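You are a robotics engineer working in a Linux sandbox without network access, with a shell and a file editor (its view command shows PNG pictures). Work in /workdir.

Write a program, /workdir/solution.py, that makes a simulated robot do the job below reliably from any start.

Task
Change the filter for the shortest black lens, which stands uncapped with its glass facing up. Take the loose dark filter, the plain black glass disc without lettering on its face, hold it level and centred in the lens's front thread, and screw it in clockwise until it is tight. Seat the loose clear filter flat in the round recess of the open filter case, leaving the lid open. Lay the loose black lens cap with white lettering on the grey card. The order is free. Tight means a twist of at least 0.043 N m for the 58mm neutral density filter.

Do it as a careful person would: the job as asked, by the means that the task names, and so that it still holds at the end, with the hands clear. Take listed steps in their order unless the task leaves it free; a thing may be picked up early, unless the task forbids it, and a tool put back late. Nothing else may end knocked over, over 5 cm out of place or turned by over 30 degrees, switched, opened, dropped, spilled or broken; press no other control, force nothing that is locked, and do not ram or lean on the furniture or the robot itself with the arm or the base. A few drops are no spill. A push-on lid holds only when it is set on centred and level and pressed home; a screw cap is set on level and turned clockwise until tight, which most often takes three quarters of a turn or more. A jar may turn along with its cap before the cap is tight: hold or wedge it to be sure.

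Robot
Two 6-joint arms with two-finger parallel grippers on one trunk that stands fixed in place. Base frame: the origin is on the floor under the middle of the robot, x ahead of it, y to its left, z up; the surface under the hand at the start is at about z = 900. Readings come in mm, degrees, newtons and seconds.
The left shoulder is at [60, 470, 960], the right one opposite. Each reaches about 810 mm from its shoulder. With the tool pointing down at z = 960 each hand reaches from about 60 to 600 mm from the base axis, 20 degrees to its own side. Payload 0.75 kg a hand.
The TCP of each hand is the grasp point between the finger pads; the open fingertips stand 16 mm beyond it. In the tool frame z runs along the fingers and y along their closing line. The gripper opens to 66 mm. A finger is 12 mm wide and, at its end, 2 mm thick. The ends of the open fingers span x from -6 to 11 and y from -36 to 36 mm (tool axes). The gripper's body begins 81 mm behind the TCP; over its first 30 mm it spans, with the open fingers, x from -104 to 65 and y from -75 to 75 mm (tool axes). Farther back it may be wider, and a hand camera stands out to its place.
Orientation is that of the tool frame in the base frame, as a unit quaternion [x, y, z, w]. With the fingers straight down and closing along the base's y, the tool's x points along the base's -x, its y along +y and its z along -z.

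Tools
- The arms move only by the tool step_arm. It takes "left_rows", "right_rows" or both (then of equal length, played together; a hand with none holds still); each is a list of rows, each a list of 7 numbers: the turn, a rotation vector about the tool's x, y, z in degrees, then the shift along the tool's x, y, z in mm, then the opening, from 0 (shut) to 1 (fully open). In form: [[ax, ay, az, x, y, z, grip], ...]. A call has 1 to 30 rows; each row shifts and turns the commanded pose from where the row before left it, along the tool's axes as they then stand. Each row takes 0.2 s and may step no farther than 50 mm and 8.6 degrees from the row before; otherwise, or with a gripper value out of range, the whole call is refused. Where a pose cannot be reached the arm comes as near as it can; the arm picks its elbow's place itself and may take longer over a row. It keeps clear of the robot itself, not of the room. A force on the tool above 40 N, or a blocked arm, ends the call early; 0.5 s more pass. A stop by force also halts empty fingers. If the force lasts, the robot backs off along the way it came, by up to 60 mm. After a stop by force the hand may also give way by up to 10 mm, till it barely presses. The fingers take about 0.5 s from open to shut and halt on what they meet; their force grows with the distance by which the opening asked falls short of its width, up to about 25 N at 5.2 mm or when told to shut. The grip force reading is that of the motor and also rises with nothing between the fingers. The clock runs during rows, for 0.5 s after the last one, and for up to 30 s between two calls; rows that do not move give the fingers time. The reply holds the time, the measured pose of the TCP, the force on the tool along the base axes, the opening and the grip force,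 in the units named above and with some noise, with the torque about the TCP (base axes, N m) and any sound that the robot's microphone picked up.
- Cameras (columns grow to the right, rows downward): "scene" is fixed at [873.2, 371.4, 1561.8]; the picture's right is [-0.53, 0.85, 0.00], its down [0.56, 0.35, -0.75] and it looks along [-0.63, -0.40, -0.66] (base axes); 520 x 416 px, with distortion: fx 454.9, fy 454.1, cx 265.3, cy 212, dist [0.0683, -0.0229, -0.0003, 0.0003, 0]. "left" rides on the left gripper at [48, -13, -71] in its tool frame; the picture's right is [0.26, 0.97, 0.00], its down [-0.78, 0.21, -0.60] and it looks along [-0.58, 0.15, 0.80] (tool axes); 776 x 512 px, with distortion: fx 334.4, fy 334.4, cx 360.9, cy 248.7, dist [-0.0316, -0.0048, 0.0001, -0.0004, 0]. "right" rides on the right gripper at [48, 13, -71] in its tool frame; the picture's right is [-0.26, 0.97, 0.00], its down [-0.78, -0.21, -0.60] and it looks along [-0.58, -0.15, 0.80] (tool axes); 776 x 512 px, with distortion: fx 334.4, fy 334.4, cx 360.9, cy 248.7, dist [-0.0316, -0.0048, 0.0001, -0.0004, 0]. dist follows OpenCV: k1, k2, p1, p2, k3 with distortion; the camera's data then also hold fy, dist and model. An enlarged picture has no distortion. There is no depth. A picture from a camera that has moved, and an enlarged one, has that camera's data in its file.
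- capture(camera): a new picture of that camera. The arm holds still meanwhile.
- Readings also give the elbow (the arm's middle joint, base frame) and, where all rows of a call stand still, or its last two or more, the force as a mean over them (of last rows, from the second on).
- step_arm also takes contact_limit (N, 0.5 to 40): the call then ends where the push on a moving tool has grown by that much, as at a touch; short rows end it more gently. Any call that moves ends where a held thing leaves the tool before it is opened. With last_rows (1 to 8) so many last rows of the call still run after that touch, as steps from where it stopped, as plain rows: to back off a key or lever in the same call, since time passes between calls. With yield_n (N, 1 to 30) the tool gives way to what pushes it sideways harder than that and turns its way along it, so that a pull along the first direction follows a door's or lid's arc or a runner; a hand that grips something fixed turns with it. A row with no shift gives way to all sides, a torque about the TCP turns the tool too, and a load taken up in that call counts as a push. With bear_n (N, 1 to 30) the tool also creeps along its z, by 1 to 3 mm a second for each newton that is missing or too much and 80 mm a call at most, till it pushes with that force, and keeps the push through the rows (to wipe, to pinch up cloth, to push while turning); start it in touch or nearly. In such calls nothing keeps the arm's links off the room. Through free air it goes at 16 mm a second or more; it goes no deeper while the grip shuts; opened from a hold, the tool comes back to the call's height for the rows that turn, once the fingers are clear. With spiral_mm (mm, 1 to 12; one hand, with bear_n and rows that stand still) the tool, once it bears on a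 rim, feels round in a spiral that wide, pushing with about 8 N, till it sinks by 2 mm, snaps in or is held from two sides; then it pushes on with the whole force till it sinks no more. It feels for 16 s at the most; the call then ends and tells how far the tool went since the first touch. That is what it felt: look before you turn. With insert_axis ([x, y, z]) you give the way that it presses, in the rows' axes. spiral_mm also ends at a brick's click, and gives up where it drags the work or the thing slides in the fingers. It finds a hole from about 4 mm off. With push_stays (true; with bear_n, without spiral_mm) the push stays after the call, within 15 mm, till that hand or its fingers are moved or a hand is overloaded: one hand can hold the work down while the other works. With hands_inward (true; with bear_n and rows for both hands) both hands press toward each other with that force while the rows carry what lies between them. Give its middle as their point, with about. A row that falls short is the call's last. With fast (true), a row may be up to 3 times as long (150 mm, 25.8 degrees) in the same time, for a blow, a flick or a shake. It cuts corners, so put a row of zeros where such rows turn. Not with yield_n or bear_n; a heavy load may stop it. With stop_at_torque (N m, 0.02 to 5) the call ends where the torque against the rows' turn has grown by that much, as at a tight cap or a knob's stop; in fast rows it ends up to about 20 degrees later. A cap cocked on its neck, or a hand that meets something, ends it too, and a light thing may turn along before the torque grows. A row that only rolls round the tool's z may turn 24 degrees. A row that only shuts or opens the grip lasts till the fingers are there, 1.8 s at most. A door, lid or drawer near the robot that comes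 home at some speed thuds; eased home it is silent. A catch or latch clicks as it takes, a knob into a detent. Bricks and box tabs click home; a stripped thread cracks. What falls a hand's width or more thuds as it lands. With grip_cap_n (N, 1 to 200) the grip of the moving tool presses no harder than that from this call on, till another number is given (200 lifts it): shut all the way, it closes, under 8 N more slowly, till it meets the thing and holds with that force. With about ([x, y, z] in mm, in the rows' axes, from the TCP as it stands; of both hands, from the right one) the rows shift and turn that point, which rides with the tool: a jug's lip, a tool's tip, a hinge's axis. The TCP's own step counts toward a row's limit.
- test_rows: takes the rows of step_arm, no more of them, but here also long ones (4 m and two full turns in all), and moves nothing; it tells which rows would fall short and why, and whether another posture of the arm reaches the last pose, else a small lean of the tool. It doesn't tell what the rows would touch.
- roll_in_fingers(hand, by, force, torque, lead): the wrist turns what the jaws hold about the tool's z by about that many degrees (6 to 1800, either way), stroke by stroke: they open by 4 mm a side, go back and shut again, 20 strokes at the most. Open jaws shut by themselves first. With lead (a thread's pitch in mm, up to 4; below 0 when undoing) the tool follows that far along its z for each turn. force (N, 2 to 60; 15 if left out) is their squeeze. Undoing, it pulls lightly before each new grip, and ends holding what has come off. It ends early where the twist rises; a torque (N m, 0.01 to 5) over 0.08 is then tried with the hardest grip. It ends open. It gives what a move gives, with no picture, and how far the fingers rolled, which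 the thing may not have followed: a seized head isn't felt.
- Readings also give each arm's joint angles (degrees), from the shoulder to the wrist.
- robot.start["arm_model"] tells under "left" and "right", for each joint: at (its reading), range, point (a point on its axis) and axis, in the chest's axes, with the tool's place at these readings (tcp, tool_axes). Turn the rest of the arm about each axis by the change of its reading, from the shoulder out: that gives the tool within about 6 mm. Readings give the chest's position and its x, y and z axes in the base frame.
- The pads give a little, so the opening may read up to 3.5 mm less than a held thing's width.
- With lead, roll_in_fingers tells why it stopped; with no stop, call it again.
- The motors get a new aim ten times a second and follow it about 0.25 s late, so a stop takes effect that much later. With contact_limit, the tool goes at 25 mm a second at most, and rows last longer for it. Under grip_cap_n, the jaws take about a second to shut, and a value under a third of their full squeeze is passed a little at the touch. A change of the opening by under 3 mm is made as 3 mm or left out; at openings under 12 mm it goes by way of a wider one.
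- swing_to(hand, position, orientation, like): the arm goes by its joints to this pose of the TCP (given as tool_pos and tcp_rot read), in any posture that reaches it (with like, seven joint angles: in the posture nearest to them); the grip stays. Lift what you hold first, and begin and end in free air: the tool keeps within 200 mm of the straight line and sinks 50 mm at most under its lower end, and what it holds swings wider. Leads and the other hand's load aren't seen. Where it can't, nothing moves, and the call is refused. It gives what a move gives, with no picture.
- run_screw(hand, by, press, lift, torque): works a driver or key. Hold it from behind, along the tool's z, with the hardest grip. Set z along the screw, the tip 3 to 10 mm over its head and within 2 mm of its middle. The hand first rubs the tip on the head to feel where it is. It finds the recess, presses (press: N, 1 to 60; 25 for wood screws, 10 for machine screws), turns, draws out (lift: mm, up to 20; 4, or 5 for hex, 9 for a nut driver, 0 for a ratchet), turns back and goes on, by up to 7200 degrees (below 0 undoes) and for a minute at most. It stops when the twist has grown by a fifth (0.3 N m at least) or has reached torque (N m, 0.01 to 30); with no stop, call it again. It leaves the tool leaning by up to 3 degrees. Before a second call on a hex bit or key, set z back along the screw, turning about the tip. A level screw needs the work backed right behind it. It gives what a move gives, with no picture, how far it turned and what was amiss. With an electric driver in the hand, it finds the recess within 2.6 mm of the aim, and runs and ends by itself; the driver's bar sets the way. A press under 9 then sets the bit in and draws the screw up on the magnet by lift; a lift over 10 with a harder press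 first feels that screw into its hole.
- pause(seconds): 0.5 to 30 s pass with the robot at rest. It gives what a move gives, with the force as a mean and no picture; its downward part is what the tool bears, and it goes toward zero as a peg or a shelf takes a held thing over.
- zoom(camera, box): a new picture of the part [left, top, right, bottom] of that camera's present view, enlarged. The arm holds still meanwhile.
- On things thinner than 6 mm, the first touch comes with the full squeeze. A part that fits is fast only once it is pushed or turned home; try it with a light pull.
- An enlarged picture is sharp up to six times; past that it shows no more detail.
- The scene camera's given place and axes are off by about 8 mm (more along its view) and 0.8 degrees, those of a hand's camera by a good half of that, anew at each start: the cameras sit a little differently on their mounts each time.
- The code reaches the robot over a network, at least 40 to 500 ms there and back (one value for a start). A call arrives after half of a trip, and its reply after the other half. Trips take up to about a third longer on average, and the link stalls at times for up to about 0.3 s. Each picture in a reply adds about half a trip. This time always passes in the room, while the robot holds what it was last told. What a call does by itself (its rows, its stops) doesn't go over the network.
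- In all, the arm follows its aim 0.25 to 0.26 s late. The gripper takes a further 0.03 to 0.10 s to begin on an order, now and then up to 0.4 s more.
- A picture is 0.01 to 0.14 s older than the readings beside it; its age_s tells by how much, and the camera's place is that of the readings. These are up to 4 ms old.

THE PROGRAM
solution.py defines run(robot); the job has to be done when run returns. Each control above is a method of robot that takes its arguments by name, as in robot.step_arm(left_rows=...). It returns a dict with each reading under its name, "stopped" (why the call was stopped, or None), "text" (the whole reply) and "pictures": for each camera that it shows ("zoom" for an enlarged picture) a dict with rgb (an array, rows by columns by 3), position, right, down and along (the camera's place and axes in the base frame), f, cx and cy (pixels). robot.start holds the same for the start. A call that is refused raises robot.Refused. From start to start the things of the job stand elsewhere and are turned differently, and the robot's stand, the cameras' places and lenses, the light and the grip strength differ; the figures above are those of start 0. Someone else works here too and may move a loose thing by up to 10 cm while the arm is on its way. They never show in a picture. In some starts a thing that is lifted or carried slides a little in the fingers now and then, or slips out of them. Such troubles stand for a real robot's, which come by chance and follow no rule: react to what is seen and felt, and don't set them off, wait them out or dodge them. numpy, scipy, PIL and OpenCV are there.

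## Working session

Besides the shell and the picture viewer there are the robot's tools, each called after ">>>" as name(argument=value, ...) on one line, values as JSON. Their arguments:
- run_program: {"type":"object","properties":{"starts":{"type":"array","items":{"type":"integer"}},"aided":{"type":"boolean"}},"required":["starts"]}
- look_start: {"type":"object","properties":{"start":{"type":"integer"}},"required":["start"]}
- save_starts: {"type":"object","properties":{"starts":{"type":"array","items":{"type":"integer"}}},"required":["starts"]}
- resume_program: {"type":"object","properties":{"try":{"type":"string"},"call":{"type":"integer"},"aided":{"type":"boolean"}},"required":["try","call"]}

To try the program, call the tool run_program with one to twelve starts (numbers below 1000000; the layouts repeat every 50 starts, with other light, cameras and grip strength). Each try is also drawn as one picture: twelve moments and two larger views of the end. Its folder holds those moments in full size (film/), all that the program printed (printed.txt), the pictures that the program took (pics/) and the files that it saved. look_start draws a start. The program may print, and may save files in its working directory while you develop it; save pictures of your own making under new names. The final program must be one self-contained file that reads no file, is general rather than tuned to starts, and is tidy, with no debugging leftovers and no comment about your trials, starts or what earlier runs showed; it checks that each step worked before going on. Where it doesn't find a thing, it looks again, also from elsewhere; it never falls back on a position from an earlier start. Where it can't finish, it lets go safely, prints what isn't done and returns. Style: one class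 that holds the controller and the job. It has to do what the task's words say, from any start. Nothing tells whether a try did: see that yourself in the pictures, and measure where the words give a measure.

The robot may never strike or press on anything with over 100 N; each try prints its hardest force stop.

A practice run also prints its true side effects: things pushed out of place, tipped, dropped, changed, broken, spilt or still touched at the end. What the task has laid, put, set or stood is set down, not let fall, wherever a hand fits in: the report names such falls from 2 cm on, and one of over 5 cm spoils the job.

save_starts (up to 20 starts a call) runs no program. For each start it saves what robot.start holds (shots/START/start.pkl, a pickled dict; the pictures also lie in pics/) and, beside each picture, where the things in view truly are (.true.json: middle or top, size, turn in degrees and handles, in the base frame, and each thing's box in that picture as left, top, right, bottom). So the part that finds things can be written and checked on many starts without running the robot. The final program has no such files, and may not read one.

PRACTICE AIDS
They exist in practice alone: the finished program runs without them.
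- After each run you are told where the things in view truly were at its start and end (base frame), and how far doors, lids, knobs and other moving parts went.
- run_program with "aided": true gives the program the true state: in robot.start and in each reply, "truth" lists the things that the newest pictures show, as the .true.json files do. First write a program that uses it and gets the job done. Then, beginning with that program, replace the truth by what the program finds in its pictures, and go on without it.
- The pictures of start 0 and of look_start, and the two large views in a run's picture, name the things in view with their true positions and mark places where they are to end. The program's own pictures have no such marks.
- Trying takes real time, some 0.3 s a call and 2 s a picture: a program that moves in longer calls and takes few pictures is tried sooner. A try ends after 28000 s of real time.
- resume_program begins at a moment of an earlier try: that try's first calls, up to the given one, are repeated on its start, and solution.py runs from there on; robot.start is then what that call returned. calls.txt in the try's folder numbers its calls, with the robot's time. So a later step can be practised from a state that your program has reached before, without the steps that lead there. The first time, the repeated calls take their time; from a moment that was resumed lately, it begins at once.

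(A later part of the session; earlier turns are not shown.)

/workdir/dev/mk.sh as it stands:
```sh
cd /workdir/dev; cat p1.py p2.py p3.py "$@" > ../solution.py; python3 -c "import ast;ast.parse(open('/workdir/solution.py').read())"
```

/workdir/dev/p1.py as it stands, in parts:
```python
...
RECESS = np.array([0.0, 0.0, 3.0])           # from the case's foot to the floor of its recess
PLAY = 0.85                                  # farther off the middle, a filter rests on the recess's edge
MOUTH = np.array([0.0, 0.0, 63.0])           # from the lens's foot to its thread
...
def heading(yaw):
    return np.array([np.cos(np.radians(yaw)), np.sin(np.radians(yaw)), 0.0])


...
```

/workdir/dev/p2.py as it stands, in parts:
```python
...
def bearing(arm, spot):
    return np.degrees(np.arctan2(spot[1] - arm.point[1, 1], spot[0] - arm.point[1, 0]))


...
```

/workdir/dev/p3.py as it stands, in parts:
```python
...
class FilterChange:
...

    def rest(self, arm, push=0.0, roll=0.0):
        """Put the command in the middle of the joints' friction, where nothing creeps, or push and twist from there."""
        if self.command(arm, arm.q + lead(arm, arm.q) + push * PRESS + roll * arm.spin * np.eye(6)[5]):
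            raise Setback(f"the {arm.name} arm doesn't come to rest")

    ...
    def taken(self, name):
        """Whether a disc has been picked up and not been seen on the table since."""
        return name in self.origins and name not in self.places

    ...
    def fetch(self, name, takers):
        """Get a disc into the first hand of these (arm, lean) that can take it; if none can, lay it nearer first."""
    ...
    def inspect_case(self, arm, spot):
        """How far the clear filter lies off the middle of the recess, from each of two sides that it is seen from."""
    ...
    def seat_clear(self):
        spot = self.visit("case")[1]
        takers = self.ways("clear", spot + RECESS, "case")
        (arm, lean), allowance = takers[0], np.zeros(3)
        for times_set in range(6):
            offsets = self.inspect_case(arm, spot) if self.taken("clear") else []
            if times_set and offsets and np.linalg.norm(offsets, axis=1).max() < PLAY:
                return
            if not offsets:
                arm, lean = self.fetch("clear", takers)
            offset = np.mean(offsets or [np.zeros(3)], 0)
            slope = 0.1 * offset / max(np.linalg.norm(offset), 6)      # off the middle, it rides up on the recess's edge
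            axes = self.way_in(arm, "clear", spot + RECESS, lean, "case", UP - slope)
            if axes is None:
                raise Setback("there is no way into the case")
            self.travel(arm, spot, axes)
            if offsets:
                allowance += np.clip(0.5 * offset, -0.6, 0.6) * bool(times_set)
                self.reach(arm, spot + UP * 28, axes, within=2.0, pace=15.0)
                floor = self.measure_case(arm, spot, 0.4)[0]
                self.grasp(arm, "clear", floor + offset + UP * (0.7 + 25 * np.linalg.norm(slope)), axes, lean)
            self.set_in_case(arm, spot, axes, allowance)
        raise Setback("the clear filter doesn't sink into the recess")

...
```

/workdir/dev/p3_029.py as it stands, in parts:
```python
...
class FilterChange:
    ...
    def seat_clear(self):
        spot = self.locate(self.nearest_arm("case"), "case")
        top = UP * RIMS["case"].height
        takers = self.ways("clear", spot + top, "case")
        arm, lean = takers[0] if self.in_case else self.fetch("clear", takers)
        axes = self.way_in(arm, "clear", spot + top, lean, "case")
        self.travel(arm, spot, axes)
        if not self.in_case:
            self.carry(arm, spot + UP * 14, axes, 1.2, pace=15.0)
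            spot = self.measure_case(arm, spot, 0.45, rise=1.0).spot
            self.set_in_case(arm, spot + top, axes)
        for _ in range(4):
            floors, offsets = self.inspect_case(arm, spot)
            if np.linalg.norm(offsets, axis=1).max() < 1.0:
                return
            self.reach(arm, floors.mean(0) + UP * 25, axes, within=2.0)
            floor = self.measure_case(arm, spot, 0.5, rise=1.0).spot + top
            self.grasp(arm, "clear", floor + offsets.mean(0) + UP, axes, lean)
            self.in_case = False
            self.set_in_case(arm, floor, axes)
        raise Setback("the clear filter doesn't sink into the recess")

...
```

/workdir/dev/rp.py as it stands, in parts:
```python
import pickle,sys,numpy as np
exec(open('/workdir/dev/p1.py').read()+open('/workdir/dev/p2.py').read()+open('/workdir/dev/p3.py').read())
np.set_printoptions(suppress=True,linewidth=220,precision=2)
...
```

```bash
cd /workdir && cat dev/p2.py; cat dev/brief.sh; cat dev/spy.py
```

```text
# --------------------------------------------------------------------------------------------- arms

def new_arm(name, start):
    """What is known of an arm: its model, its errors so far, and what its camera has seen."""
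    model = start["arm_model"][name]
    chest = np.array(start["chest position"])
    axis = np.array(model["axis"])[JOINTS]
    tool, camera = Rotation.from_quat(start[name + "_tcp_rot"]).as_matrix(), picture(start["pictures"][name])
    return SimpleNamespace(
        name=name, at=np.array(model["at"])[JOINTS], range=np.array(model["range"])[JOINTS],
        point=np.array(model["point"])[JOINTS] + chest, axis=unit(axis), tcp=model["tcp"] + chest,
        axes=Rotation.from_matrix(np.transpose(model["tool_axes"])).as_matrix(),
        spin=np.sign(axis[5] @ model["tool_axes"][2]),
        camera=camera, eye=(camera.eye - start[name + "_tool_pos"]) @ tool, gaze=tool.T @ camera.axes,
        errors=np.zeros(len(ERROR_SIZES)), fingers=None, calibrated=False, parked=False,
        q=None, aim=None, trim=np.zeros((2, 6)), grip=1.0, held=None)


def forward(arm, q):
    """Position and axes of the tool by the bare model, and their derivatives by the joints."""
    spins = turn(((q - arm.at)[..., None] * arm.axis).reshape(-1, 3)).reshape(q.shape + (3, 3))
    shift, axes, points, lines = np.zeros(q.shape[:-1] + (3,)), np.eye(3), [], []
    for i, point in enumerate(arm.point):
        points.append(shift + axes @ point)
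        axes = axes @ spins[..., i, :, :]
        lines.append(axes @ arm.axis[i])
        shift = points[-1] - axes @ point
    position, lines = shift + axes @ arm.tcp, np.array(lines)
    slopes = np.concatenate([np.radians(np.cross(lines, position - np.array(points))), lines], -1)
    return position, axes @ arm.axes, slopes.T


def refine(arm, q, position, axes):
    """Joint angles near q that agree with a pose as it is read, which is finer than they are."""
    now, facing, slopes = forward(arm, q)
    off = np.append(position - now, turned(axes @ facing.T))
    return q + np.linalg.solve(slopes.T @ slopes + np.eye(6), slopes.T @ off)


def tool_pose(arm, q, errors=None):
    """Where the tool truly is at these joint readings."""
    errors = arm.errors if errors is None else errors
    position, axes, _ = forward(arm, q + errors[:6])
    base = turn(errors[6:9])
    return (position - arm.point[1]) @ base.T + arm.point[1] + errors[9:12], base @ axes


def camera_mount(arm, errors=None):
    """Place and axes of a hand's camera in its tool frame."""
    errors = arm.errors if errors is None else errors
    return arm.eye + errors[12:15], turn(errors[15:18]) @ arm.gaze


def camera_pose(arm, q, errors=None):
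    position, axes = tool_pose(arm, q, errors)
    eye, gaze = camera_mount(arm, errors)
    return position + axes @ eye, axes @ gaze


def joints_for(arm, position, axes, near=None, spare=STRETCH / 2):
    """The joint readings at which the tool truly has this pose, or None if that leaves less reach to spare."""
    base = turn(arm.errors[6:9])
    position, axes = (position - arm.point[1] - arm.errors[9:12]) @ base + arm.point[1], base.T @ axes
    links = np.linalg.norm(np.diff([arm.point[1], arm.point[2], arm.point[4], arm.tcp], axis=0), axis=1)
    if np.linalg.norm(position - links[2] * axes[:, 2] - arm.point[1]) > links[0] + links[1] - spare:
        return None
    q = arm.at if near is None else near + arm.errors[:6]
    for _ in range(40):
        now, turned_to, slopes = forward(arm, q)
        step = np.linalg.lstsq(slopes, np.append(position - now, turned(axes @ turned_to.T)), rcond=None)[0]
        q = q + step / max(1.0, np.abs(step[:5]).max() / 12)
        if np.abs(step).max() < 1e-3:
            q = (q - arm.errors[:6] + 180) % 360 - 180
            return q if (np.abs(q - arm.range.mean(1)) < np.ptp(arm.range, axis=1) / 2 - min(spare, STRETCH)).all() else None
    return None


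def bearing(arm, spot):
    return np.degrees(np.arctan2(spot[1] - arm.point[1, 1], spot[0] - arm.point[1, 0]))


def distance(arm, spot):
    return np.linalg.norm((spot - arm.point[1])[:2])


def tips(arm):
    """The point between the fingertips, and the tool's axes."""
    position, axes = tool_pose(arm, arm.q)
    return position + TIP * axes[:, 2], axes


def leaning(arm, tip, axes, spare):
    """The tool's pose with the fingertips at a point, leaning outward as far as the arm's reach needs."""
    for lean in np.arange(0, 45, 0.5):
        tilted = turn(-lean * heading(bearing(arm, tip) + 90)) @ axes
        if joints_for(arm, tip - TIP * tilted[:, 2], tilted, spare=spare) is not None:
            return tip - TIP * tilted[:, 2], tilted
    raise Setback("a place is out of reach")


def gripping(name, spot, axes):
    """The point between the fingertips when they hold a disc that has its foot at a spot."""
    along, over = GRIPS[name]
    return spot + UP * over - along * axes[:, 0]


def on_plane(eye, axes, point):
    """The place on the table of what a camera sees at a point."""
    ray = axes @ point
    return on_table(eye + ray * (TABLE - eye[2]) / ray[2])


def calibrate(arm, seen):
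    """Estimate the errors of an arm's readings and of its camera's mount from what it has seen."""
    q, centres = np.array([s.q for s in seen]), np.array([s.fit.centre for s in seen])
    frames = np.array([s.fit.axes for s in seen])
    weights = np.array([np.linalg.cholesky(np.linalg.inv(s.fit.cover + FLOOR)).T for s in seen])

    def misses(x, marks, scale):
        errors, spots = x[:18], np.column_stack([x[18:].reshape(-1, 2), np.full(marks.max() + 1, TABLE)])
        eyes, axes = camera_pose(arm, q, errors)
        up = np.degrees(np.einsum("ni,nij->nj", axes[:, 2], frames))
        off = np.column_stack([np.einsum("ni,nij->nj", spots[marks] - eyes, axes) - centres, -up[:, 1], up[:, 0]])
        parts = [scale * soften(np.einsum("nij,nj->ni", weights, off).ravel() / scale), errors / ERROR_SIZES]
        if arm.fingers:
            ends, directions = arm.fingers
            eye, gaze = camera_mount(arm, errors)
            planes = unit(np.cross(ends[:, 0] - eye, ends[:, 1] - ends[:, 0]))
            parts.append((directions @ gaze.T * planes).sum(1) / 0.003)
        return np.concatenate(parts)

    for jump, scale in ((70.0, 20.0), (70.0, 4.0), (5.0, 2.0)):
        spots, marks, latest = [], [], {}
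        for s in seen:
            spot = on_plane(*camera_pose(arm, s.q), s.fit.centre)[:2]
            if s.name not in latest or np.linalg.norm(spot - spots[latest[s.name]]) > jump:
                latest[s.name] = len(spots)
                spots.append(spot)
            marks.append(latest[s.name])
        fit = least_squares(misses, np.append(arm.errors, spots), args=(np.array(marks), scale),
                            method="lm", x_scale="jac", max_nfev=600, ftol=1e-4)
        arm.errors = fit.x[:18]
    arm.calibrated = True


def straight_path(arm, position, axes, pace):
    """Joint angles along a smooth, straight way to a true pose, and the way each joint turns there."""
    goal = joints_for(arm, position, axes)
    start, facing = tool_pose(arm, arm.q)
    bend = np.arccos(min(facing[:, 2] @ axes[:, 2], 1))
    swing = np.degrees(np.cross(facing[:, 2], axes[:, 2])) / np.sinc(bend / np.pi)
    roll = turned((turn(swing) @ facing).T @ axes)[2]
    roll += 360 * round((arm.spin * (goal[5] - arm.q[5]) - roll) / 360)
    count = int(1.5 * max(np.linalg.norm(position - start) / pace, np.degrees(bend) / 4, abs(roll) / 8)) + 1
    shares = 0.5 - 0.5 * np.cos(np.linspace(0, np.pi, count + 1))
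    path = [arm.q]
    for share in shares[1:-1]:
        q = joints_for(arm, start + share * (position - start),
                       turn(share * swing) @ facing @ turn([0, 0, share * roll]), path[-1])
        path.append(arm.q + share * (goal - arm.q) if q is None else q)
    path = np.array(path + [goal])
    rates = np.diff(path, axis=0) / np.diff(shares)[:, None]
    return path, (np.sign(rates) * (np.abs(rates) > STILL))[[0, *range(count)]]


def lead(arm, q, ways=0):
    """By how much the command has to lead the joints at q, against gravity and against friction on their ways."""
    radius = np.linalg.norm((forward(arm, q)[0] - arm.point[1])[..., :2], axis=-1)
    lag = LAG + arm.trim + radius[..., None, None] * LAG_PER_MM
    return lag.mean(-2) + ways * np.diff(lag, axis=-2)[..., 0, :] / 2


def learn_lead(arm, ways):
    """Trim the lead by how far the last move has left the tool from its goal."""
    slopes = forward(arm, arm.q)[2] * np.repeat([1, 3], 3)[:, None]
    short = arm.aim - lead(arm, arm.q, ways) - arm.q
    short = np.linalg.solve(slopes.T @ slopes + 2 * np.eye(6), slopes.T @ slopes @ short)
    gain = np.where(ways == [[-1], [1]], 0.45, 0.2)
    arm.trim = np.clip(arm.trim + gain * np.clip(short, -0.5, 0.5), -0.7, 0.7)


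def rows_between(start, end):
    """Rows, without the opening, that take the command from one pose to another."""
    spin, shift = turned(start[1].T @ end[1]), (end[0] - start[0]) @ start[1]
    count = int(max(np.linalg.norm(spin) / 8.5, np.linalg.norm(shift) / 48)) + 1
    return [np.append(spin, shift @ turn(spin * i / count)) / count for i in range(count)]
# brief.sh run starts... : setbacks + end state
r=$1; shift
for s in "$@"; do echo "== $s"; grep -h "!!" /workdir/runs/${r}_start$s/trace.txt | awk '{ if ($1!=p) print; p=$1 }' | sed 's/  */ /g; s/\[ /[/g' | cut -c1-190
grep -h "inspect_case\|inspect_dark\|tighten\|run_in\|take_off" /workdir/runs/${r}_start$s/trace.txt | sed 's/.*\(inspect_case\|inspect_dark\|tighten\|run_in\|take_off\).*->/\1/; s/  */ /g; s/\[ /[/g; s/inspect_//; s/\(\.[0-9]\)[0-9]*/\1/g' | tr '\n' ';'; echo
grep -B4 "tighten" /workdir/runs/${r}_start$s/trace.txt | grep roll | sed 's/.*tw \([-0-9.]*\).*/\1/' | tr '\n' ' '
python3 - <<F
import pickle
L=pickle.load(open('/workdir/runs/${r}_start$s/log.pkl','rb')); t=L[-1][3]['truth']
print({n:(t[n]['tilt'],t[n]['foot_top_z']) for n in ('clear','cap','dark','lens') if n in t})
F
done


# ---- dev only
import pickle, functools, time as _time
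np.set_printoptions(suppress=True,linewidth=200,precision=2)
NM={'dark':'58mm neutral density filter','clear':'58mm UV filter','cap':'standard prime front cap','case':'58mm UV filter case','lens':'standard prime lens','card':'plastic grey card'}
class Spy:
    def __init__(s,r): s.r=r; s.start=r.start; s.Refused=r.Refused; s.log=[('start',None,r.start,None)]; s.job=None; s.stack=[]; s.truth={}; s.lines=[]; s.see(r.start)
    def see(s,o):
        for t in o.get('truth',[]):
            for n in NM:
                if t['name']==NM[n] and 'centre' in t: s.truth[n]=t
    def __getattr__(s,n):
        def f(**k):
            out=getattr(s.r,n)(**k); s.see(out); j=s.job
            s.log.append((n,k,out,dict(tag=list(s.stack),errors={a.name:a.errors.copy() for a in j.arms},q={a.name:a.q.copy() for a in j.arms},trim={a.name:a.trim.copy() for a in j.arms},aim={a.name:a.aim for a in j.arms},truth=dict(s.truth)) if j else None)); return out
        return f
    def say(s,*a): s.lines.append('%3d t%4.0f '%(len(s.log)-1,s.job.readings['time_s'])+' '.join(str(x) for x in a))
    def save(s): pickle.dump(s.log,open('log.pkl','wb')); open('trace.txt','w').write('\n'.join(s.lines)+'\n')
def _short(x):
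    if isinstance(x,SimpleNamespace): return getattr(x,'name',None) or ([k for k in RIMS if RIMS[k] is x]+['shape'])[0] if not hasattr(x,'share') else 'fit %s up %s sh %.2f'%(x.spot,np.degrees(x.up[:2]),x.share)
    if isinstance(x,np.ndarray): return str(x.round(1)) if x.ndim==1 else str(x.round(2).tolist()) if x.shape==(2,3) else ''
    if isinstance(x,dict): return ','.join(x)
    if isinstance(x,(tuple,list)): return ' '.join(_short(y) for y in x)
    return '' if x is None else '%.4g'%x if isinstance(x,float) else str(x)[:60]
def _state(j,a):
    t,A=tips(a); r=j.readings
    return 'tip %s tilt %s q5 %.0f gap %s Fz %s tw %.3f'%(t.round(1),np.degrees(A[:2,2]).round(1),a.q[5],r[a.name+'_finger_gap'],r[a.name+'_wrist_force'][2],j.twist(a))
def _tr(spy,*names):
    return ' '.join('%s%s/%d/%d/%s'%(n,[int(v) for v in t['centre'][:2]],t['yaw'],t['tilt'],int(t['foot_top_z'][0])) for n in names for t in [spy.truth.get(n)] if t)
def _wrap(name):
    f=getattr(FilterChange,name)
    @functools.wraps(f)
    def g(j,*a,**k):
        spy=j.robot; spy.stack.append(name); n0=len(spy.log); out='!'
        try:
            out=f(j,*a,**k); return out
        except Exception as e:
            out='!! %s'%e; raise
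        finally:
            spy.stack.pop(); arm=a[0] if a and hasattr(a[0],'spin') else None; extra=''
            if name in ('shut','release','touch_down','roll','carry','grasp') : extra=_state(j,arm)
            if name in ('roll','release'): extra+=' '+_tr(spy,'lens','dark') if 'screw_in_dark' in spy.stack else ''
            if name=='check_hold' and arm.held: extra='foot %s'%arm.held.foot
            if name=='survey': extra=str(arm.errors.round(1))
            if name=='measure' : extra=_tr(spy,*[n for n in NM if n in spy.truth and np.linalg.norm(np.subtract(spy.truth[n]['centre'],a[2])[:2])<40])
            if name in ("run_in","tighten"): extra=str(j.screwed)
            spy.say(' '*len(spy.stack)+name,*[_short(x) for x in a[:3]],'[%d]'%(len(spy.log)-n0),'->',out[:150] if isinstance(out,str) else _short(out),extra)
    setattr(FilterChange,name,g)
for _n in 'fetch shut release roll carry grasp check_hold survey measure look locate pick set_down bare_spot lay_cap seat_clear set_on_lens inspect_dark inspect_case set_in_case run_in tighten take_off_lens lower screw_in_dark'.split(): _wrap(_n)
def run(robot):
    spy=Spy(robot); j=FilterChange(spy); spy.job=j
    try: j.run()
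    finally: spy.save()
```

```bash
cd /workdir && python3 - <<'E'
import re
p=open('dev/p3.py').read()
p=p.replace('''    def rest(self, arm, push=0.0, roll=0.0):
        """Put the command in the middle of the joints' friction, where nothing creeps, or push and twist from there."""''','''    def rest(self, arm, push=0.3, roll=0.0):
        """Put the command well within the joints' friction, where nothing creeps; a greater push or a roll goes beyond."""''')
p=p.replace('''        (arm, lean), allowance = takers[0], np.zeros(3)
        for times_set in range(6):
            offsets = self.inspect_case(arm, spot) if self.taken("clear") else []
            if times_set and offsets and np.linalg.norm(offsets, axis=1).max() < PLAY:
                return
            if not offsets:
                arm, lean = self.fetch("clear", takers)
            offset = np.mean(offsets or [np.zeros(3)], 0)
''','''        arm, lean = takers[0]
        allowance = 0.3 * heading(bearing(arm, spot))
        for times_set in range(6):
            offsets = self.inspect_case(arm, spot) if self.taken("clear") else []
            offset = np.mean(offsets or [np.zeros(3)], 0)
            if times_set and offsets and np.linalg.norm(offset) < PLAY:
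                return
            if not offsets:
                arm, lean = self.fetch("clear", takers)
''')
open('dev/p3.py','w').write(p)
p=open('dev/p1.py').read()
p=p.replace("PLAY = 0.85   ","PLAY = 0.72   ")
open('dev/p1.py','w').write(p)
E
diff dev/p3.py dev/p3_037.py; diff dev/p1.py dev/p1_037.py; sh dev/mk.sh spy.py
```

```text
41,42c41,42
<     def rest(self, arm, push=0.3, roll=0.0):
<         """Put the command well within the joints' friction, where nothing creeps; a greater push or a roll goes beyond."""
---
>     def rest(self, arm, push=0.0, roll=0.0):
>         """Put the command in the middle of the joints' friction, where nothing creeps, or push and twist from there."""
491,492c491
<         arm, lean = takers[0]
<         allowance = 0.3 * heading(bearing(arm, spot))
---
>         (arm, lean), allowance = takers[0], np.zeros(3)
495,496c494
<             offset = np.mean(offsets or [np.zeros(3)], 0)
<             if times_set and offsets and np.linalg.norm(offset) < PLAY:
---
>             if times_set and offsets and np.linalg.norm(offsets, axis=1).max() < PLAY:
499a498
>             offset = np.mean(offsets or [np.zeros(3)], 0)
46c46
< PLAY = 0.72                                  # farther off the middle, a filter rests on the recess's edge
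---
> PLAY = 0.85                                  # farther off the middle, a filter rests on the recess's edge
```

>>> run_program(starts=[18,19,20,21,48,49,0,5,38,45], aided=true)

```text
start 18: the program ran to its end; ended at 555 s after 294 calls; force stops 0; side effects: none; picture: runs/040_start18/film.png
truly, at the start (base frame, mm): standard prime lens middle [380.0, -120.0, 936.0], turned -90.0 degrees; 58mm UV filter middle [378.0, 55.0, 903.0], turned 68.0 degrees; 58mm UV filter case top [311.0, 267.0, 903.0], turned 114.0 degrees; standard prime front cap middle [301.0, -319.0, 904.0], turned 141.0 degrees; plastic grey card middle [528.0, 52.0, 901.0], turned -63.0 degrees; standard prime focus switch middle [385.0, -158.0, 931.0], slid to 0.0 (shut 0.0, open 4.0); standard lens focus ring middle [380.0, -120.0, 949.0], turned to 0.0 degrees (shut 0.0, open 110.0); 58mm neutral density filter middle [450.0, -220.0, 903.0], turned -90.0 degrees; standard prime rear cap middle [380.0, -120.0, 907.0], turned -90.0 degrees; 58mm UV filter case middle [311.0, 267.0, 904.0], turned 114.0 degrees; 58mm UV filter case lid middle [383.0, 300.0, 905.0], turned to 175.0 degrees (shut 0.0, open 175.0); 58mm neutral density filter case lid middle [650.0, -227.0, 922.0], turned to -0.0 degrees (shut 0.0, open 175.0); 58mm neutral density filter case middle [652.0, -226.0, 913.0], turned -71.0 degrees; 77mm polarizing filter case lid middle [711.0, -205.0, 923.0], turned to -0.0 degrees (shut 0.0, open 175.0); 77mm polarizer ring middle [711.0, -205.0, 920.0], turned to -0.0 degrees (shut 0.0, open 360.0); 77mm polarizing filter middle [712.0, -205.0, 916.0], turned -56.0 degrees
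truly, at the end (base frame, mm): standard prime lens middle [379.0, -121.0, 936.0], turned -99.0 degrees; 58mm UV filter middle [311.0, 267.0, 907.0], turned 94.0 degrees; 58mm UV filter case top [311.0, 267.0, 903.0], turned 114.0 degrees; standard prime front cap middle [527.0, 53.0, 906.0], turned -167.0 degrees; plastic grey card middle [528.0, 52.0, 901.0], turned -63.0 degrees; 58mm UV filter case middle [311.0, 267.0, 904.0], turned 114.0 degrees; 58mm UV filter case lid middle [383.0, 300.0, 905.0], turned to 175.0 degrees (shut 0.0, open 175.0); standard prime focus switch middle [377.0, -159.0, 931.0], slid to 0.0 (shut 0.0, open 4.0); 58mm neutral density filter middle [379.0, -121.0, 965.0], turned 16.0 degrees; standard lens focus ring middle [379.0, -121.0, 949.0], turned to 0.0 degrees (shut 0.0, open 110.0); standard prime rear cap middle [379.0, -121.0, 907.0], turned -99.0 degrees
truly, parts that move: standard prime focus switch slides from 0 (shut) to 4 (open) mm: 0 at the start, 0 to 0 on the way, 0 at the end; standard lens focus ring turns from 0 (shut) to 110 (open) degrees: 0 at the start, 0 to 0 on the way, 0 at the end; 58mm UV filter case lid turns from 0 (shut) to 175 (open) degrees: 175 at the start, 175 to 175 on the way, 175 at the end; 58mm neutral density filter case lid turns from 0 (shut) to 175 (open) degrees: -0 at the start, -0 to -0 on the way, -0 at the end; 77mm polarizing filter case lid turns from 0 (shut) to 175 (open) degrees: -0 at the start, -0 to -0 on the way, -0 at the end; 77mm polarizer ring turns from 0 (shut) to 360 (open) degrees: -0 at the start, -0 to -0 on the way, -0 at the end; 58mm polarizing filter case lid turns from 0 (shut) to 175 (open) degrees: -0 at the start, -0 to -0 on the way, -0 at the end; 82mm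 UV filter case lid turns from 0 (shut) to 175 (open) degrees: -0 at the start, -0 to -0 on the way, -0 at the end

start 19: the program ran to its end; ended at 563 s after 327 calls; force stops 0; side effects: none; picture: runs/040_start19/film.png
truly, at the start (base frame, mm): standard prime lens middle [380.0, -20.0, 936.0], turned -90.0 degrees; 58mm UV filter middle [378.0, 170.0, 903.0], turned -76.0 degrees; 58mm UV filter case top [490.0, 327.0, 903.0], turned -44.0 degrees; standard prime front cap middle [445.0, -260.0, 904.0], turned -68.0 degrees; plastic grey card middle [564.0, 111.0, 901.0], turned -148.0 degrees; standard lens focus ring middle [380.0, -20.0, 949.0], turned to 0.0 degrees (shut 0.0, open 110.0); standard prime rear cap middle [380.0, -20.0, 907.0], turned -90.0 degrees; 58mm neutral density filter middle [450.0, -120.0, 903.0], turned -90.0 degrees; 58mm UV filter case lid middle [435.0, 271.0, 905.0], turned to 175.0 degrees (shut 0.0, open 175.0); 58mm UV filter case middle [490.0, 327.0, 904.0], turned -44.0 degrees; 58mm neutral density filter case lid middle [650.0, -127.0, 922.0], turned to -0.0 degrees (shut 0.0, open 175.0); 58mm neutral density filter case middle [652.0, -126.0, 913.0], turned -71.0 degrees
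truly, at the end (base frame, mm): standard prime lens middle [360.0, -46.0, 936.0], turned -148.0 degrees; 58mm UV filter middle [490.0, 327.0, 907.0], turned -35.0 degrees; 58mm UV filter case top [490.0, 326.0, 903.0], turned -44.0 degrees; standard prime front cap middle [562.0, 110.0, 906.0], turned -48.0 degrees; plastic grey card middle [564.0, 111.0, 901.0], turned -148.0 degrees; 58mm UV filter case lid middle [435.0, 270.0, 905.0], turned to 175.0 degrees (shut 0.0, open 175.0); 58mm UV filter case middle [490.0, 326.0, 904.0], turned -44.0 degrees
truly, parts that move: standard lens focus ring turns from 0 (shut) to 110 (open) degrees: 0 at the start, 0 to 0 on the way, 0 at the end; 58mm UV filter case lid turns from 0 (shut) to 175 (open) degrees: 175 at the start, 175 to 175 on the way, 175 at the end; 58mm neutral density filter case lid turns from 0 (shut) to 175 (open) degrees: -0 at the start, -0 to -0 on the way, -0 at the end; 58mm polarizing filter case lid turns from 0 (shut) to 175 (open) degrees: -0 at the start, -0 to -0 on the way, -0 at the end; 58mm polarizer ring turns from 0 (shut) to 360 (open) degrees: 0 at the start, 0 to 0 on the way, 0 at the end; 82mm UV filter case lid turns from 0 (shut) to 175 (open) degrees: -0 at the start, -0 to -0 on the way, -0 at the end; 77mm polarizing filter case lid turns from 0 (shut) to 175 (open) degrees: -0 at the start, -0 to -0 on the way, -0 at the end; 77mm polarizer ring turns from 0 (shut) to 360 (open) degrees: -0 at the start, -0 to -0 on the way, -0 at the end

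start 20: the program ran to its end; ended at 608 s after 377 calls; force stops 0; side effects: none; picture: runs/040_start20/film.png
truly, at the start (base frame, mm): standard prime lens middle [380.0, -120.0, 936.0], turned -90.0 degrees; 58mm UV filter middle [402.0, 88.0, 903.0], turned 32.0 degrees; 58mm UV filter case top [572.0, 235.0, 903.0], turned -119.0 degrees; standard prime front cap middle [399.0, -315.0, 904.0], turned 165.0 degrees; plastic grey card middle [557.0, 91.0, 901.0], turned 19.0 degrees; standard lens focus ring middle [380.0, -120.0, 949.0], turned to 0.0 degrees (shut 0.0, open 110.0); standard prime rear cap middle [380.0, -120.0, 907.0], turned -90.0 degrees; 58mm neutral density filter middle [450.0, -220.0, 903.0], turned -90.0 degrees; 58mm UV filter case lid middle [503.0, 273.0, 905.0], turned to 175.0 degrees (shut 0.0, open 175.0); 58mm UV filter case middle [572.0, 235.0, 904.0], turned -119.0 degrees; 58mm neutral density filter case lid middle [650.0, -227.0, 922.0], turned to -0.0 degrees (shut 0.0, open 175.0)
truly, at the end (base frame, mm): standard prime lens middle [379.0, -122.0, 936.0], turned -107.0 degrees; 58mm UV filter middle [572.0, 236.0, 907.0], turned 111.0 degrees; 58mm UV filter case top [572.0, 235.0, 903.0], turned -118.0 degrees; standard prime front cap middle [557.0, 92.0, 906.0], turned -139.0 degrees; plastic grey card middle [557.0, 91.0, 901.0], turned 19.0 degrees; standard prime focus switch middle [372.0, -159.0, 931.0], slid to 0.0 (shut 0.0, open 4.0); 58mm UV filter case lid middle [503.0, 272.0, 905.0], turned to 175.0 degrees (shut 0.0, open 175.0); 58mm neutral density filter middle [379.0, -122.0, 965.0], turned -6.0 degrees; standard lens focus ring middle [379.0, -122.0, 949.0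], turned to 0.0 degrees (shut 0.0, open 110.0); standard prime rear cap middle [379.0, -122.0, 907.0], turned -107.0 degrees
truly, parts that move: standard lens focus ring turns from 0 (shut) to 110 (open) degrees: 0 at the start, 0 to 0 on the way, 0 at the end; 58mm UV filter case lid turns from 0 (shut) to 175 (open) degrees: 175 at the start, 174.9 to 175 on the way, 175 at the end; 58mm neutral density filter case lid turns from 0 (shut) to 175 (open) degrees: -0 at the start, -0 to -0 on the way, -0 at the end; 58mm polarizing filter case lid turns from 0 (shut) to 175 (open) degrees: -0 at the start, -0 to -0 on the way, -0 at the end; 58mm polarizer ring turns from 0 (shut) to 360 (open) degrees: 0 at the start, 0 to 0 on the way, 0 at the end; 82mm UV filter case lid turns from 0 (shut) to 175 (open) degrees: -0 at the start, -0 to -0 on the way, -0 at the end; standard prime focus switch slides from 0 (shut) to 4 (open) mm: 0 at the start, 0 to 0 on the way, 0 at the end; 77mm polarizing filter case lid turns from 0 (shut) to 175 (open) degrees: -0 at the start, -0 to -0 on the way, -0 at the end

start 21: the program ran to its end; ended at 468 s after 271 calls; force stops 0; side effects: none; picture: runs/040_start21/film.png
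truly, at the start (base frame, mm): standard prime lens middle [380.0, -120.0, 936.0], turned -90.0 degrees; 58mm UV filter middle [385.0, 129.0, 903.0], turned 37.0 degrees; 58mm UV filter case top [412.0, 274.0, 903.0], turned -160.0 degrees; standard prime front cap middle [279.0, -216.0, 904.0], turned 142.0 degrees; plastic grey card middle [526.0, -44.0, 901.0], turned -78.0 degrees; standard lens focus ring middle [380.0, -120.0, 949.0], turned to 0.0 degrees (shut 0.0, open 110.0); standard prime rear cap middle [380.0, -120.0, 907.0], turned -90.0 degrees; 58mm neutral density filter middle [450.0, -220.0, 903.0], turned -90.0 degrees; 58mm UV filter case middle [412.0, 274.0, 904.0], turned -160.0 degrees; 58mm UV filter case lid middle [385.0, 348.0, 905.0], turned to 175.0 degrees (shut 0.0, open 175.0); 58mm neutral density filter case lid middle [650.0, -227.0, 922.0], turned to -0.0 degrees (shut 0.0, open 175.0); 58mm neutral density filter case middle [652.0, -226.0, 913.0], turned -71.0 degrees
truly, at the end (base frame, mm): standard prime lens middle [378.0, -118.0, 936.0], turned -102.0 degrees; 58mm UV filter middle [412.0, 274.0, 907.0], turned 54.0 degrees; 58mm UV filter case top [412.0, 274.0, 903.0], turned -160.0 degrees; standard prime front cap middle [525.0, -44.0, 906.0], turned 121.0 degrees; plastic grey card middle [526.0, -44.0, 901.0], turned -78.0 degrees; 58mm UV filter case lid middle [385.0, 348.0, 905.0], turned to 175.0 degrees (shut 0.0, open 175.0); 58mm UV filter case middle [412.0, 274.0, 904.0], turned -160.0 degrees; standard prime focus switch middle [374.0, -156.0, 931.0], slid to 0.0 (shut 0.0, open 4.0); 58mm neutral density filter middle [378.0, -118.0, 965.0], turned 3.0 degrees; standard lens focus ring middle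 [378.0, -118.0, 949.0], turned to 0.0 degrees (shut 0.0, open 110.0); standard prime rear cap middle [378.0, -118.0, 907.0], turned -102.0 degrees
truly, parts that move: standard lens focus ring turns from 0 (shut) to 110 (open) degrees: 0 at the start, 0 to 0 on the way, 0 at the end; 58mm UV filter case lid turns from 0 (shut) to 175 (open) degrees: 175 at the start, 175 to 175 on the way, 175 at the end; 58mm neutral density filter case lid turns from 0 (shut) to 175 (open) degrees: -0 at the start, -0 to -0 on the way, -0 at the end; 77mm polarizing filter case lid turns from 0 (shut) to 175 (open) degrees: -0 at the start, -0 to -0 on the way, -0 at the end; 58mm polarizing filter case lid turns from 0 (shut) to 175 (open) degrees: -0 at the start, -0 to -0 on the way, -0 at the end; 58mm polarizer ring turns from 0 (shut) to 360 (open) degrees: 0 at the start, 0 to 0 on the way, 0 at the end; 82mm UV filter case lid turns from 0 (shut) to 175 (open) degrees: -0 at the start, -0 to -0 on the way, -0 at the end; 77mm polarizer ring turns from 0 (shut) to 360 (open) degrees: -0 at the start, -0 to -0 on the way, -0 at the end

start 48: the program ran to its end; ended at 558 s after 299 calls; force stops 0; side effects: none; picture: runs/040_start48/film.png
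truly, at the start (base frame, mm): standard prime lens middle [380.0, -220.0, 936.0], turned -90.0 degrees; 58mm UV filter middle [378.0, 24.0, 903.0], turned -145.0 degrees; 58mm UV filter case top [353.0, 195.0, 903.0], turned 135.0 degrees; standard prime front cap middle [319.0, -326.0, 904.0], turned 68.0 degrees; plastic grey card middle [609.0, -143.0, 901.0], turned 93.0 degrees; standard lens focus ring middle [380.0, -220.0, 949.0], turned to 0.0 degrees (shut 0.0, open 110.0); standard prime rear cap middle [380.0, -220.0, 907.0], turned -90.0 degrees; 58mm neutral density filter middle [450.0, -320.0, 903.0], turned -90.0 degrees; 58mm UV filter case lid middle [408.0, 251.0, 905.0], turned to 175.0 degrees (shut 0.0, open 175.0); 58mm UV filter case middle [353.0, 195.0, 904.0], turned 135.0 degrees
truly, at the end (base frame, mm): standard prime lens middle [378.0, -220.0, 936.0], turned -119.0 degrees; 58mm UV filter middle [353.0, 195.0, 907.0], turned -179.0 degrees; 58mm UV filter case top [353.0, 196.0, 903.0], turned 135.0 degrees; standard prime front cap middle [607.0, -142.0, 906.0], turned 70.0 degrees; plastic grey card middle [609.0, -143.0, 901.0], turned 93.0 degrees; 58mm neutral density filter middle [378.0, -220.0, 965.0], turned -11.0 degrees; standard lens focus ring middle [378.0, -220.0, 949.0], turned to 0.0 degrees (shut 0.0, open 110.0); 58mm UV filter case lid middle [409.0, 251.0, 905.0], turned to 175.0 degrees (shut 0.0, open 175.0); standard prime rear cap middle [378.0, -220.0, 907.0], turned -119.0 degrees; 58mm UV filter case middle [353.0, 196.0, 904.0], turned 135.0 degrees
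truly, parts that move: standard lens focus ring turns from 0 (shut) to 110 (open) degrees: 0 at the start, 0 to 0 on the way, 0 at the end; 58mm UV filter case lid turns from 0 (shut) to 175 (open) degrees: 175 at the start, 175 to 175 on the way, 175 at the end; 58mm polarizing filter case lid turns from 0 (shut) to 175 (open) degrees: -0 at the start, -0 to -0 on the way, -0 at the end; 58mm polarizer ring turns from 0 (shut) to 360 (open) degrees: 0 at the start, 0 to 0 on the way, 0 at the end; 82mm UV filter case lid turns from 0 (shut) to 175 (open) degrees: -0 at the start, -0 to -0 on the way, -0 at the end; 58mm neutral density filter case lid turns from 0 (shut) to 175 (open) degrees: -0 at the start, -0 to -0 on the way, -0 at the end; 77mm polarizing filter case lid turns from 0 (shut) to 175 (open) degrees: -0 at the start, -0 to -0 on the way, -0 at the end; 77mm polarizer ring turns from 0 (shut) to 360 (open) degrees: -0 at the start, -0 to -0 on the way, -0 at the end

start 49: the program ran to its end; ended at 511 s after 301 calls; force stops 0; side effects: none; picture: runs/040_start49/film.png
truly, at the start (base frame, mm): standard prime lens middle [380.0, -120.0, 936.0], turned -90.0 degrees; 58mm UV filter middle [402.0, 118.0, 903.0], turned 115.0 degrees; 58mm UV filter case top [461.0, 309.0, 903.0], turned -128.0 degrees; standard prime front cap middle [367.0, -271.0, 904.0], turned 48.0 degrees; plastic grey card middle [551.0, 72.0, 901.0], turned -169.0 degrees; standard lens focus ring middle [380.0, -120.0, 949.0], turned to 0.0 degrees (shut 0.0, open 110.0); standard prime rear cap middle [380.0, -120.0, 907.0], turned -90.0 degrees; 58mm neutral density filter middle [450.0, -220.0, 903.0], turned -90.0 degrees; 58mm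 UV filter case middle [461.0, 309.0, 904.0], turned -128.0 degrees; 58mm UV filter case lid middle [399.0, 358.0, 905.0], turned to 175.0 degrees (shut 0.0, open 175.0); 58mm neutral density filter case lid middle [650.0, -227.0, 922.0], turned to -0.0 degrees (shut 0.0, open 175.0); 58mm neutral density filter case middle [652.0, -227.0, 913.0], turned -71.0 degrees
truly, at the end (base frame, mm): standard prime lens middle [378.0, -123.0, 936.0], turned -139.0 degrees; 58mm UV filter middle [461.0, 309.0, 907.0], turned 169.0 degrees; 58mm UV filter case top [461.0, 309.0, 903.0], turned -128.0 degrees; standard prime front cap middle [551.0, 72.0, 906.0], turned 71.0 degrees; plastic grey card middle [551.0, 72.0, 901.0], turned -169.0 degrees; 58mm UV filter case lid middle [399.0, 358.0, 905.0], turned to 175.0 degrees (shut 0.0, open 175.0); 58mm UV filter case middle [461.0, 309.0, 904.0], turned -128.0 degrees; standard prime focus switch middle [353.0, -151.0, 931.0], slid to 0.0 (shut 0.0, open 4.0); 58mm neutral density filter middle [378.0, -123.0, 965.0], turned -17.0 degrees; standard lens focus ring middle [378.0, -123.0, 949.0], turned to 0.0 degrees (shut 0.0, open 110.0); standard prime rear cap middle [378.0, -123.0, 907.0], turned -139.0 degrees
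truly, parts that move: standard lens focus ring turns from 0 (shut) to 110 (open) degrees: 0 at the start, 0 to 0 on the way, 0 at the end; 58mm UV filter case lid turns from 0 (shut) to 175 (open) degrees: 175 at the start, 175 to 175 on the way, 175 at the end; 58mm neutral density filter case lid turns from 0 (shut) to 175 (open) degrees: -0 at the start, -0 to -0 on the way, -0 at the end; 58mm polarizing filter case lid turns from 0 (shut) to 175 (open) degrees: -0 at the start, -0 to -0 on the way, -0 at the end; 58mm polarizer ring turns from 0 (shut) to 360 (open) degrees: 0 at the start, 0 to 0 on the way, 0 at the end; 82mm UV filter case lid turns from 0 (shut) to 175 (open) degrees: -0 at the start, -0 to -0 on the way, -0 at the end; 77mm polarizing filter case lid turns from 0 (shut) to 175 (open) degrees: -0 at the start, -0 to -0 on the way, -0 at the end; 77mm polarizer ring turns from 0 (shut) to 360 (open) degrees: -0 at the start, -0 to -0 on the way, -0 at the end

start 0: the program ran to its end; ended at 455 s after 266 calls; force stops 0; side effects: none; picture: runs/040_start0/film.png
truly, at the start (base frame, mm): standard prime lens middle [380.0, -120.0, 936.0], turned -90.0 degrees; 58mm UV filter middle [405.0, 121.0, 903.0], turned 66.0 degrees; 58mm UV filter case top [511.0, 247.0, 903.0], turned -131.0 degrees; standard prime front cap middle [284.0, -168.0, 904.0], turned -169.0 degrees; plastic grey card middle [530.0, -71.0, 901.0], turned 84.0 degrees; standard lens focus ring middle [380.0, -120.0, 949.0], turned to 0.0 degrees (shut 0.0, open 110.0); standard prime rear cap middle [380.0, -120.0, 907.0], turned -90.0 degrees; 58mm neutral density filter middle [450.0, -220.0, 903.0], turned -90.0 degrees; 58mm UV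 filter case lid middle [451.0, 298.0, 905.0], turned to 175.0 degrees (shut 0.0, open 175.0); 58mm UV filter case middle [511.0, 247.0, 904.0], turned -131.0 degrees
truly, at the end (base frame, mm): standard prime lens middle [378.0, -119.0, 936.0], turned -118.0 degrees; 58mm UV filter middle [511.0, 247.0, 907.0], turned -170.0 degrees; 58mm UV filter case top [511.0, 247.0, 903.0], turned -131.0 degrees; standard prime front cap middle [529.0, -71.0, 906.0], turned 163.0 degrees; plastic grey card middle [530.0, -71.0, 901.0], turned 84.0 degrees; 58mm UV filter case lid middle [451.0, 298.0, 905.0], turned to 175.0 degrees (shut 0.0, open 175.0); standard prime focus switch middle [365.0, -154.0, 931.0], slid to 0.0 (shut 0.0, open 4.0); 58mm UV filter case middle [511.0, 247.0, 904.0], turned -131.0 degrees; 58mm neutral density filter middle [378.0, -119.0, 965.0], turned 2.0 degrees; standard lens focus ring middle [378.0, -119.0, 949.0], turned to 0.0 degrees (shut 0.0, open 110.0); standard prime rear cap middle [378.0, -119.0, 907.0], turned -118.0 degrees
truly, parts that move: standard lens focus ring turns from 0 (shut) to 110 (open) degrees: 0 at the start, 0 to 0 on the way, 0 at the end; 58mm UV filter case lid turns from 0 (shut) to 175 (open) degrees: 175 at the start, 175 to 175 on the way, 175 at the end; 58mm polarizing filter case lid turns from 0 (shut) to 175 (open) degrees: -0 at the start, -0 to -0 on the way, -0 at the end; 58mm polarizer ring turns from 0 (shut) to 360 (open) degrees: 0 at the start, 0 to 0 on the way, 0 at the end; 82mm UV filter case lid turns from 0 (shut) to 175 (open) degrees: -0 at the start, -0 to -0 on the way, -0 at the end; 58mm neutral density filter case lid turns from 0 (shut) to 175 (open) degrees: -0 at the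 start, -0 to -0 on the way, -0 at the end; 77mm polarizing filter case lid turns from 0 (shut) to 175 (open) degrees: -0 at the start, -0 to -0 on the way, -0 at the end; 77mm polarizer ring turns from 0 (shut) to 360 (open) degrees: -0 at the start, -0 to -0 on the way, -0 at the end

start 5: the program ran to its end; ended at 678 s after 332 calls; force stops 1, the hardest at 40 N; side effects: none; picture: runs/040_start5/film.png
truly, at the start (base frame, mm): standard prime lens middle [380.0, -20.0, 936.0], turned -90.0 degrees; 58mm UV filter middle [383.0, 161.0, 903.0], turned 119.0 degrees; 58mm UV filter case top [539.0, 259.0, 903.0], turned 117.0 degrees; standard prime front cap middle [272.0, -144.0, 904.0], turned 51.0 degrees; plastic grey card middle [514.0, 94.0, 901.0], turned -114.0 degrees; standard lens focus ring middle [380.0, -20.0, 949.0], turned to 0.0 degrees (shut 0.0, open 110.0); standard prime rear cap middle [380.0, -20.0, 907.0], turned -90.0 degrees; 58mm neutral density filter middle [450.0, -120.0, 903.0], turned -90.0 degrees; 58mm UV filter case middle [539.0, 259.0, 904.0], turned 117.0 degrees; 58mm UV filter case lid middle [609.0, 295.0, 905.0], turned to 175.0 degrees (shut 0.0, open 175.0); 58mm neutral density filter case lid middle [650.0, -127.0, 922.0], turned to -0.0 degrees (shut 0.0, open 175.0); 58mm neutral density filter case middle [652.0, -126.0, 913.0], turned -71.0 degrees
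truly, at the end (base frame, mm): standard prime lens middle [355.0, -45.0, 936.0], turned -141.0 degrees; 58mm UV filter middle [539.0, 259.0, 907.0], turned 140.0 degrees; 58mm UV filter case top [539.0, 259.0, 903.0], turned 117.0 degrees; standard prime front cap middle [513.0, 94.0, 906.0], turned 22.0 degrees; plastic grey card middle [514.0, 94.0, 901.0], turned -114.0 degrees; 58mm UV filter case middle [539.0, 259.0, 904.0], turned 117.0 degrees; 58mm UV filter case lid middle [609.0, 295.0, 905.0], turned to 175.0 degrees (shut 0.0, open 175.0)
truly, parts that move: standard lens focus ring turns from 0 (shut) to 110 (open) degrees: 0 at the start, 0 to 0 on the way, 0 at the end; 58mm UV filter case lid turns from 0 (shut) to 175 (open) degrees: 175 at the start, 175 to 175 on the way, 175 at the end; 58mm neutral density filter case lid turns from 0 (shut) to 175 (open) degrees: -0 at the start, -0 to -0 on the way, -0 at the end; 58mm polarizing filter case lid turns from 0 (shut) to 175 (open) degrees: -0 at the start, -0 to -0 on the way, -0 at the end; 58mm polarizer ring turns from 0 (shut) to 360 (open) degrees: 0 at the start, 0 to 0 on the way, 0 at the end; 82mm UV filter case lid turns from 0 (shut) to 175 (open) degrees: -0 at the start, -0 to -0 on the way, -0 at the end; 77mm polarizing filter case lid turns from 0 (shut) to 175 (open) degrees: -0 at the start, -0 to -0 on the way, -0 at the end; 77mm polarizer ring turns from 0 (shut) to 360 (open) degrees: -0 at the start, -0 to -0 on the way, -0 at the end

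start 38: the program ran to its end; ended at 459 s after 283 calls; force stops 0; side effects: none; picture: runs/040_start38/film.png
truly, at the start (base frame, mm): standard prime lens middle [430.0, -70.0, 936.0], turned -90.0 degrees; 58mm UV filter middle [423.0, 136.0, 903.0], turned -156.0 degrees; 58mm UV filter case top [550.0, 263.0, 903.0], turned 24.0 degrees; standard prime front cap middle [325.0, -76.0, 904.0], turned 136.0 degrees; plastic grey card middle [619.0, 119.0, 901.0], turned -137.0 degrees; standard lens focus ring middle [430.0, -70.0, 949.0], turned to 0.0 degrees (shut 0.0, open 110.0); standard prime rear cap middle [430.0, -70.0, 907.0], turned -90.0 degrees; 58mm neutral density filter middle [500.0, -170.0, 903.0], turned -90.0 degrees; 58mm UV filter case middle [550.0, 263.0, 904.0], turned 24.0 degrees; 58mm UV filter case lid middle [582.0, 191.0, 905.0], turned to 175.0 degrees (shut 0.0, open 175.0)
truly, at the end (base frame, mm): standard prime lens middle [414.0, -88.0, 936.0], turned -119.0 degrees; 58mm UV filter middle [550.0, 263.0, 907.0], turned -91.0 degrees; 58mm UV filter case top [550.0, 263.0, 903.0], turned 24.0 degrees; standard prime front cap middle [615.0, 119.0, 906.0], turned 153.0 degrees; plastic grey card middle [619.0, 119.0, 901.0], turned -137.0 degrees; standard prime focus switch middle [400.0, -123.0, 931.0], slid to 0.0 (shut 0.0, open 4.0); 58mm UV filter case middle [550.0, 263.0, 904.0], turned 24.0 degrees; 58mm neutral density filter middle [414.0, -88.0, 965.0], turned -3.0 degrees
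truly, parts that move: standard lens focus ring turns from 0 (shut) to 110 (open) degrees: 0 at the start, 0 to 0 on the way, 0 at the end; 58mm UV filter case lid turns from 0 (shut) to 175 (open) degrees: 175 at the start, 175 to 175 on the way, 175 at the end; 58mm polarizing filter case lid turns from 0 (shut) to 175 (open) degrees: -0 at the start, -0 to -0 on the way, -0 at the end; 58mm polarizer ring turns from 0 (shut) to 360 (open) degrees: 0 at the start, 0 to 0 on the way, 0 at the end; 58mm neutral density filter case lid turns from 0 (shut) to 175 (open) degrees: -0 at the start, -0 to -0 on the way, -0 at the end; 82mm UV filter case lid turns from 0 (shut) to 175 (open) degrees: -0 at the start, -0 to -0 on the way, -0 at the end; 77mm polarizing filter case lid turns from 0 (shut) to 175 (open) degrees: -0 at the start, -0 to -0 on the way, -0 at the end; 77mm polarizer ring turns from 0 (shut) to 360 (open) degrees: -0 at the start, -0 to -0 on the way, -0 at the end

start 45: the program ran to its end; ended at 718 s after 320 calls; force stops 0; side effects: none; picture: runs/040_start45/film.png
truly, at the start (base frame, mm): standard prime lens middle [380.0, -70.0, 936.0], turned -90.0 degrees; 58mm UV filter middle [377.0, 159.0, 903.0], turned -52.0 degrees; 58mm UV filter case top [495.0, 265.0, 903.0], turned -6.0 degrees; standard prime front cap middle [380.0, -157.0, 904.0], turned -82.0 degrees; plastic grey card middle [532.0, 96.0, 901.0], turned -2.0 degrees; standard lens focus ring middle [380.0, -70.0, 949.0], turned to 0.0 degrees (shut 0.0, open 110.0); standard prime rear cap middle [380.0, -70.0, 907.0], turned -90.0 degrees; 58mm neutral density filter middle [450.0, -170.0, 903.0], turned -90.0 degrees; 58mm UV filter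 case lid middle [486.0, 187.0, 905.0], turned to 175.0 degrees (shut 0.0, open 175.0); 58mm UV filter case middle [495.0, 265.0, 904.0], turned -6.0 degrees; 58mm neutral density filter case lid middle [650.0, -177.0, 922.0], turned to -0.0 degrees (shut 0.0, open 175.0); 58mm neutral density filter case middle [652.0, -176.0, 913.0], turned -71.0 degrees
truly, at the end (base frame, mm): standard prime lens middle [380.0, -71.0, 936.0], turned -104.0 degrees; 58mm UV filter middle [494.0, 263.0, 907.0], turned -64.0 degrees; 58mm UV filter case top [493.0, 263.0, 903.0], turned -7.0 degrees; standard prime front cap middle [534.0, 97.0, 906.0], turned 57.0 degrees; plastic grey card middle [533.0, 96.0, 901.0], turned -2.0 degrees; 58mm UV filter case middle [493.0, 263.0, 904.0], turned -7.0 degrees; 58mm UV filter case lid middle [483.0, 185.0, 905.0], turned to 175.0 degrees (shut 0.0, open 175.0)
truly, parts that move: standard lens focus ring turns from 0 (shut) to 110 (open) degrees: 0 at the start, 0 to 0 on the way, 0 at the end; 58mm UV filter case lid turns from 0 (shut) to 175 (open) degrees: 175 at the start, 175 to 175 on the way, 175 at the end; 58mm neutral density filter case lid turns from 0 (shut) to 175 (open) degrees: -0 at the start, -0 to -0 on the way, -0 at the end; 58mm polarizing filter case lid turns from 0 (shut) to 175 (open) degrees: -0 at the start, -0 to -0 on the way, -0 at the end; 58mm polarizer ring turns from 0 (shut) to 360 (open) degrees: 0 at the start, 0 to 0 on the way, 0 at the end; 82mm UV filter case lid turns from 0 (shut) to 175 (open) degrees: -0 at the start, -0 to -0 on the way, -0 at the end; 77mm polarizing filter case lid turns from 0 (shut) to 175 (open) degrees: -0 at the start, -0 to -0 on the way, -0 at the end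; 77mm polarizer ring turns from 0 (shut) to 360 (open) degrees: -0 at the start, -0 to -0 on the way, -0 at the end
Trying to lay the cap on the card: the cap has slipped out
```

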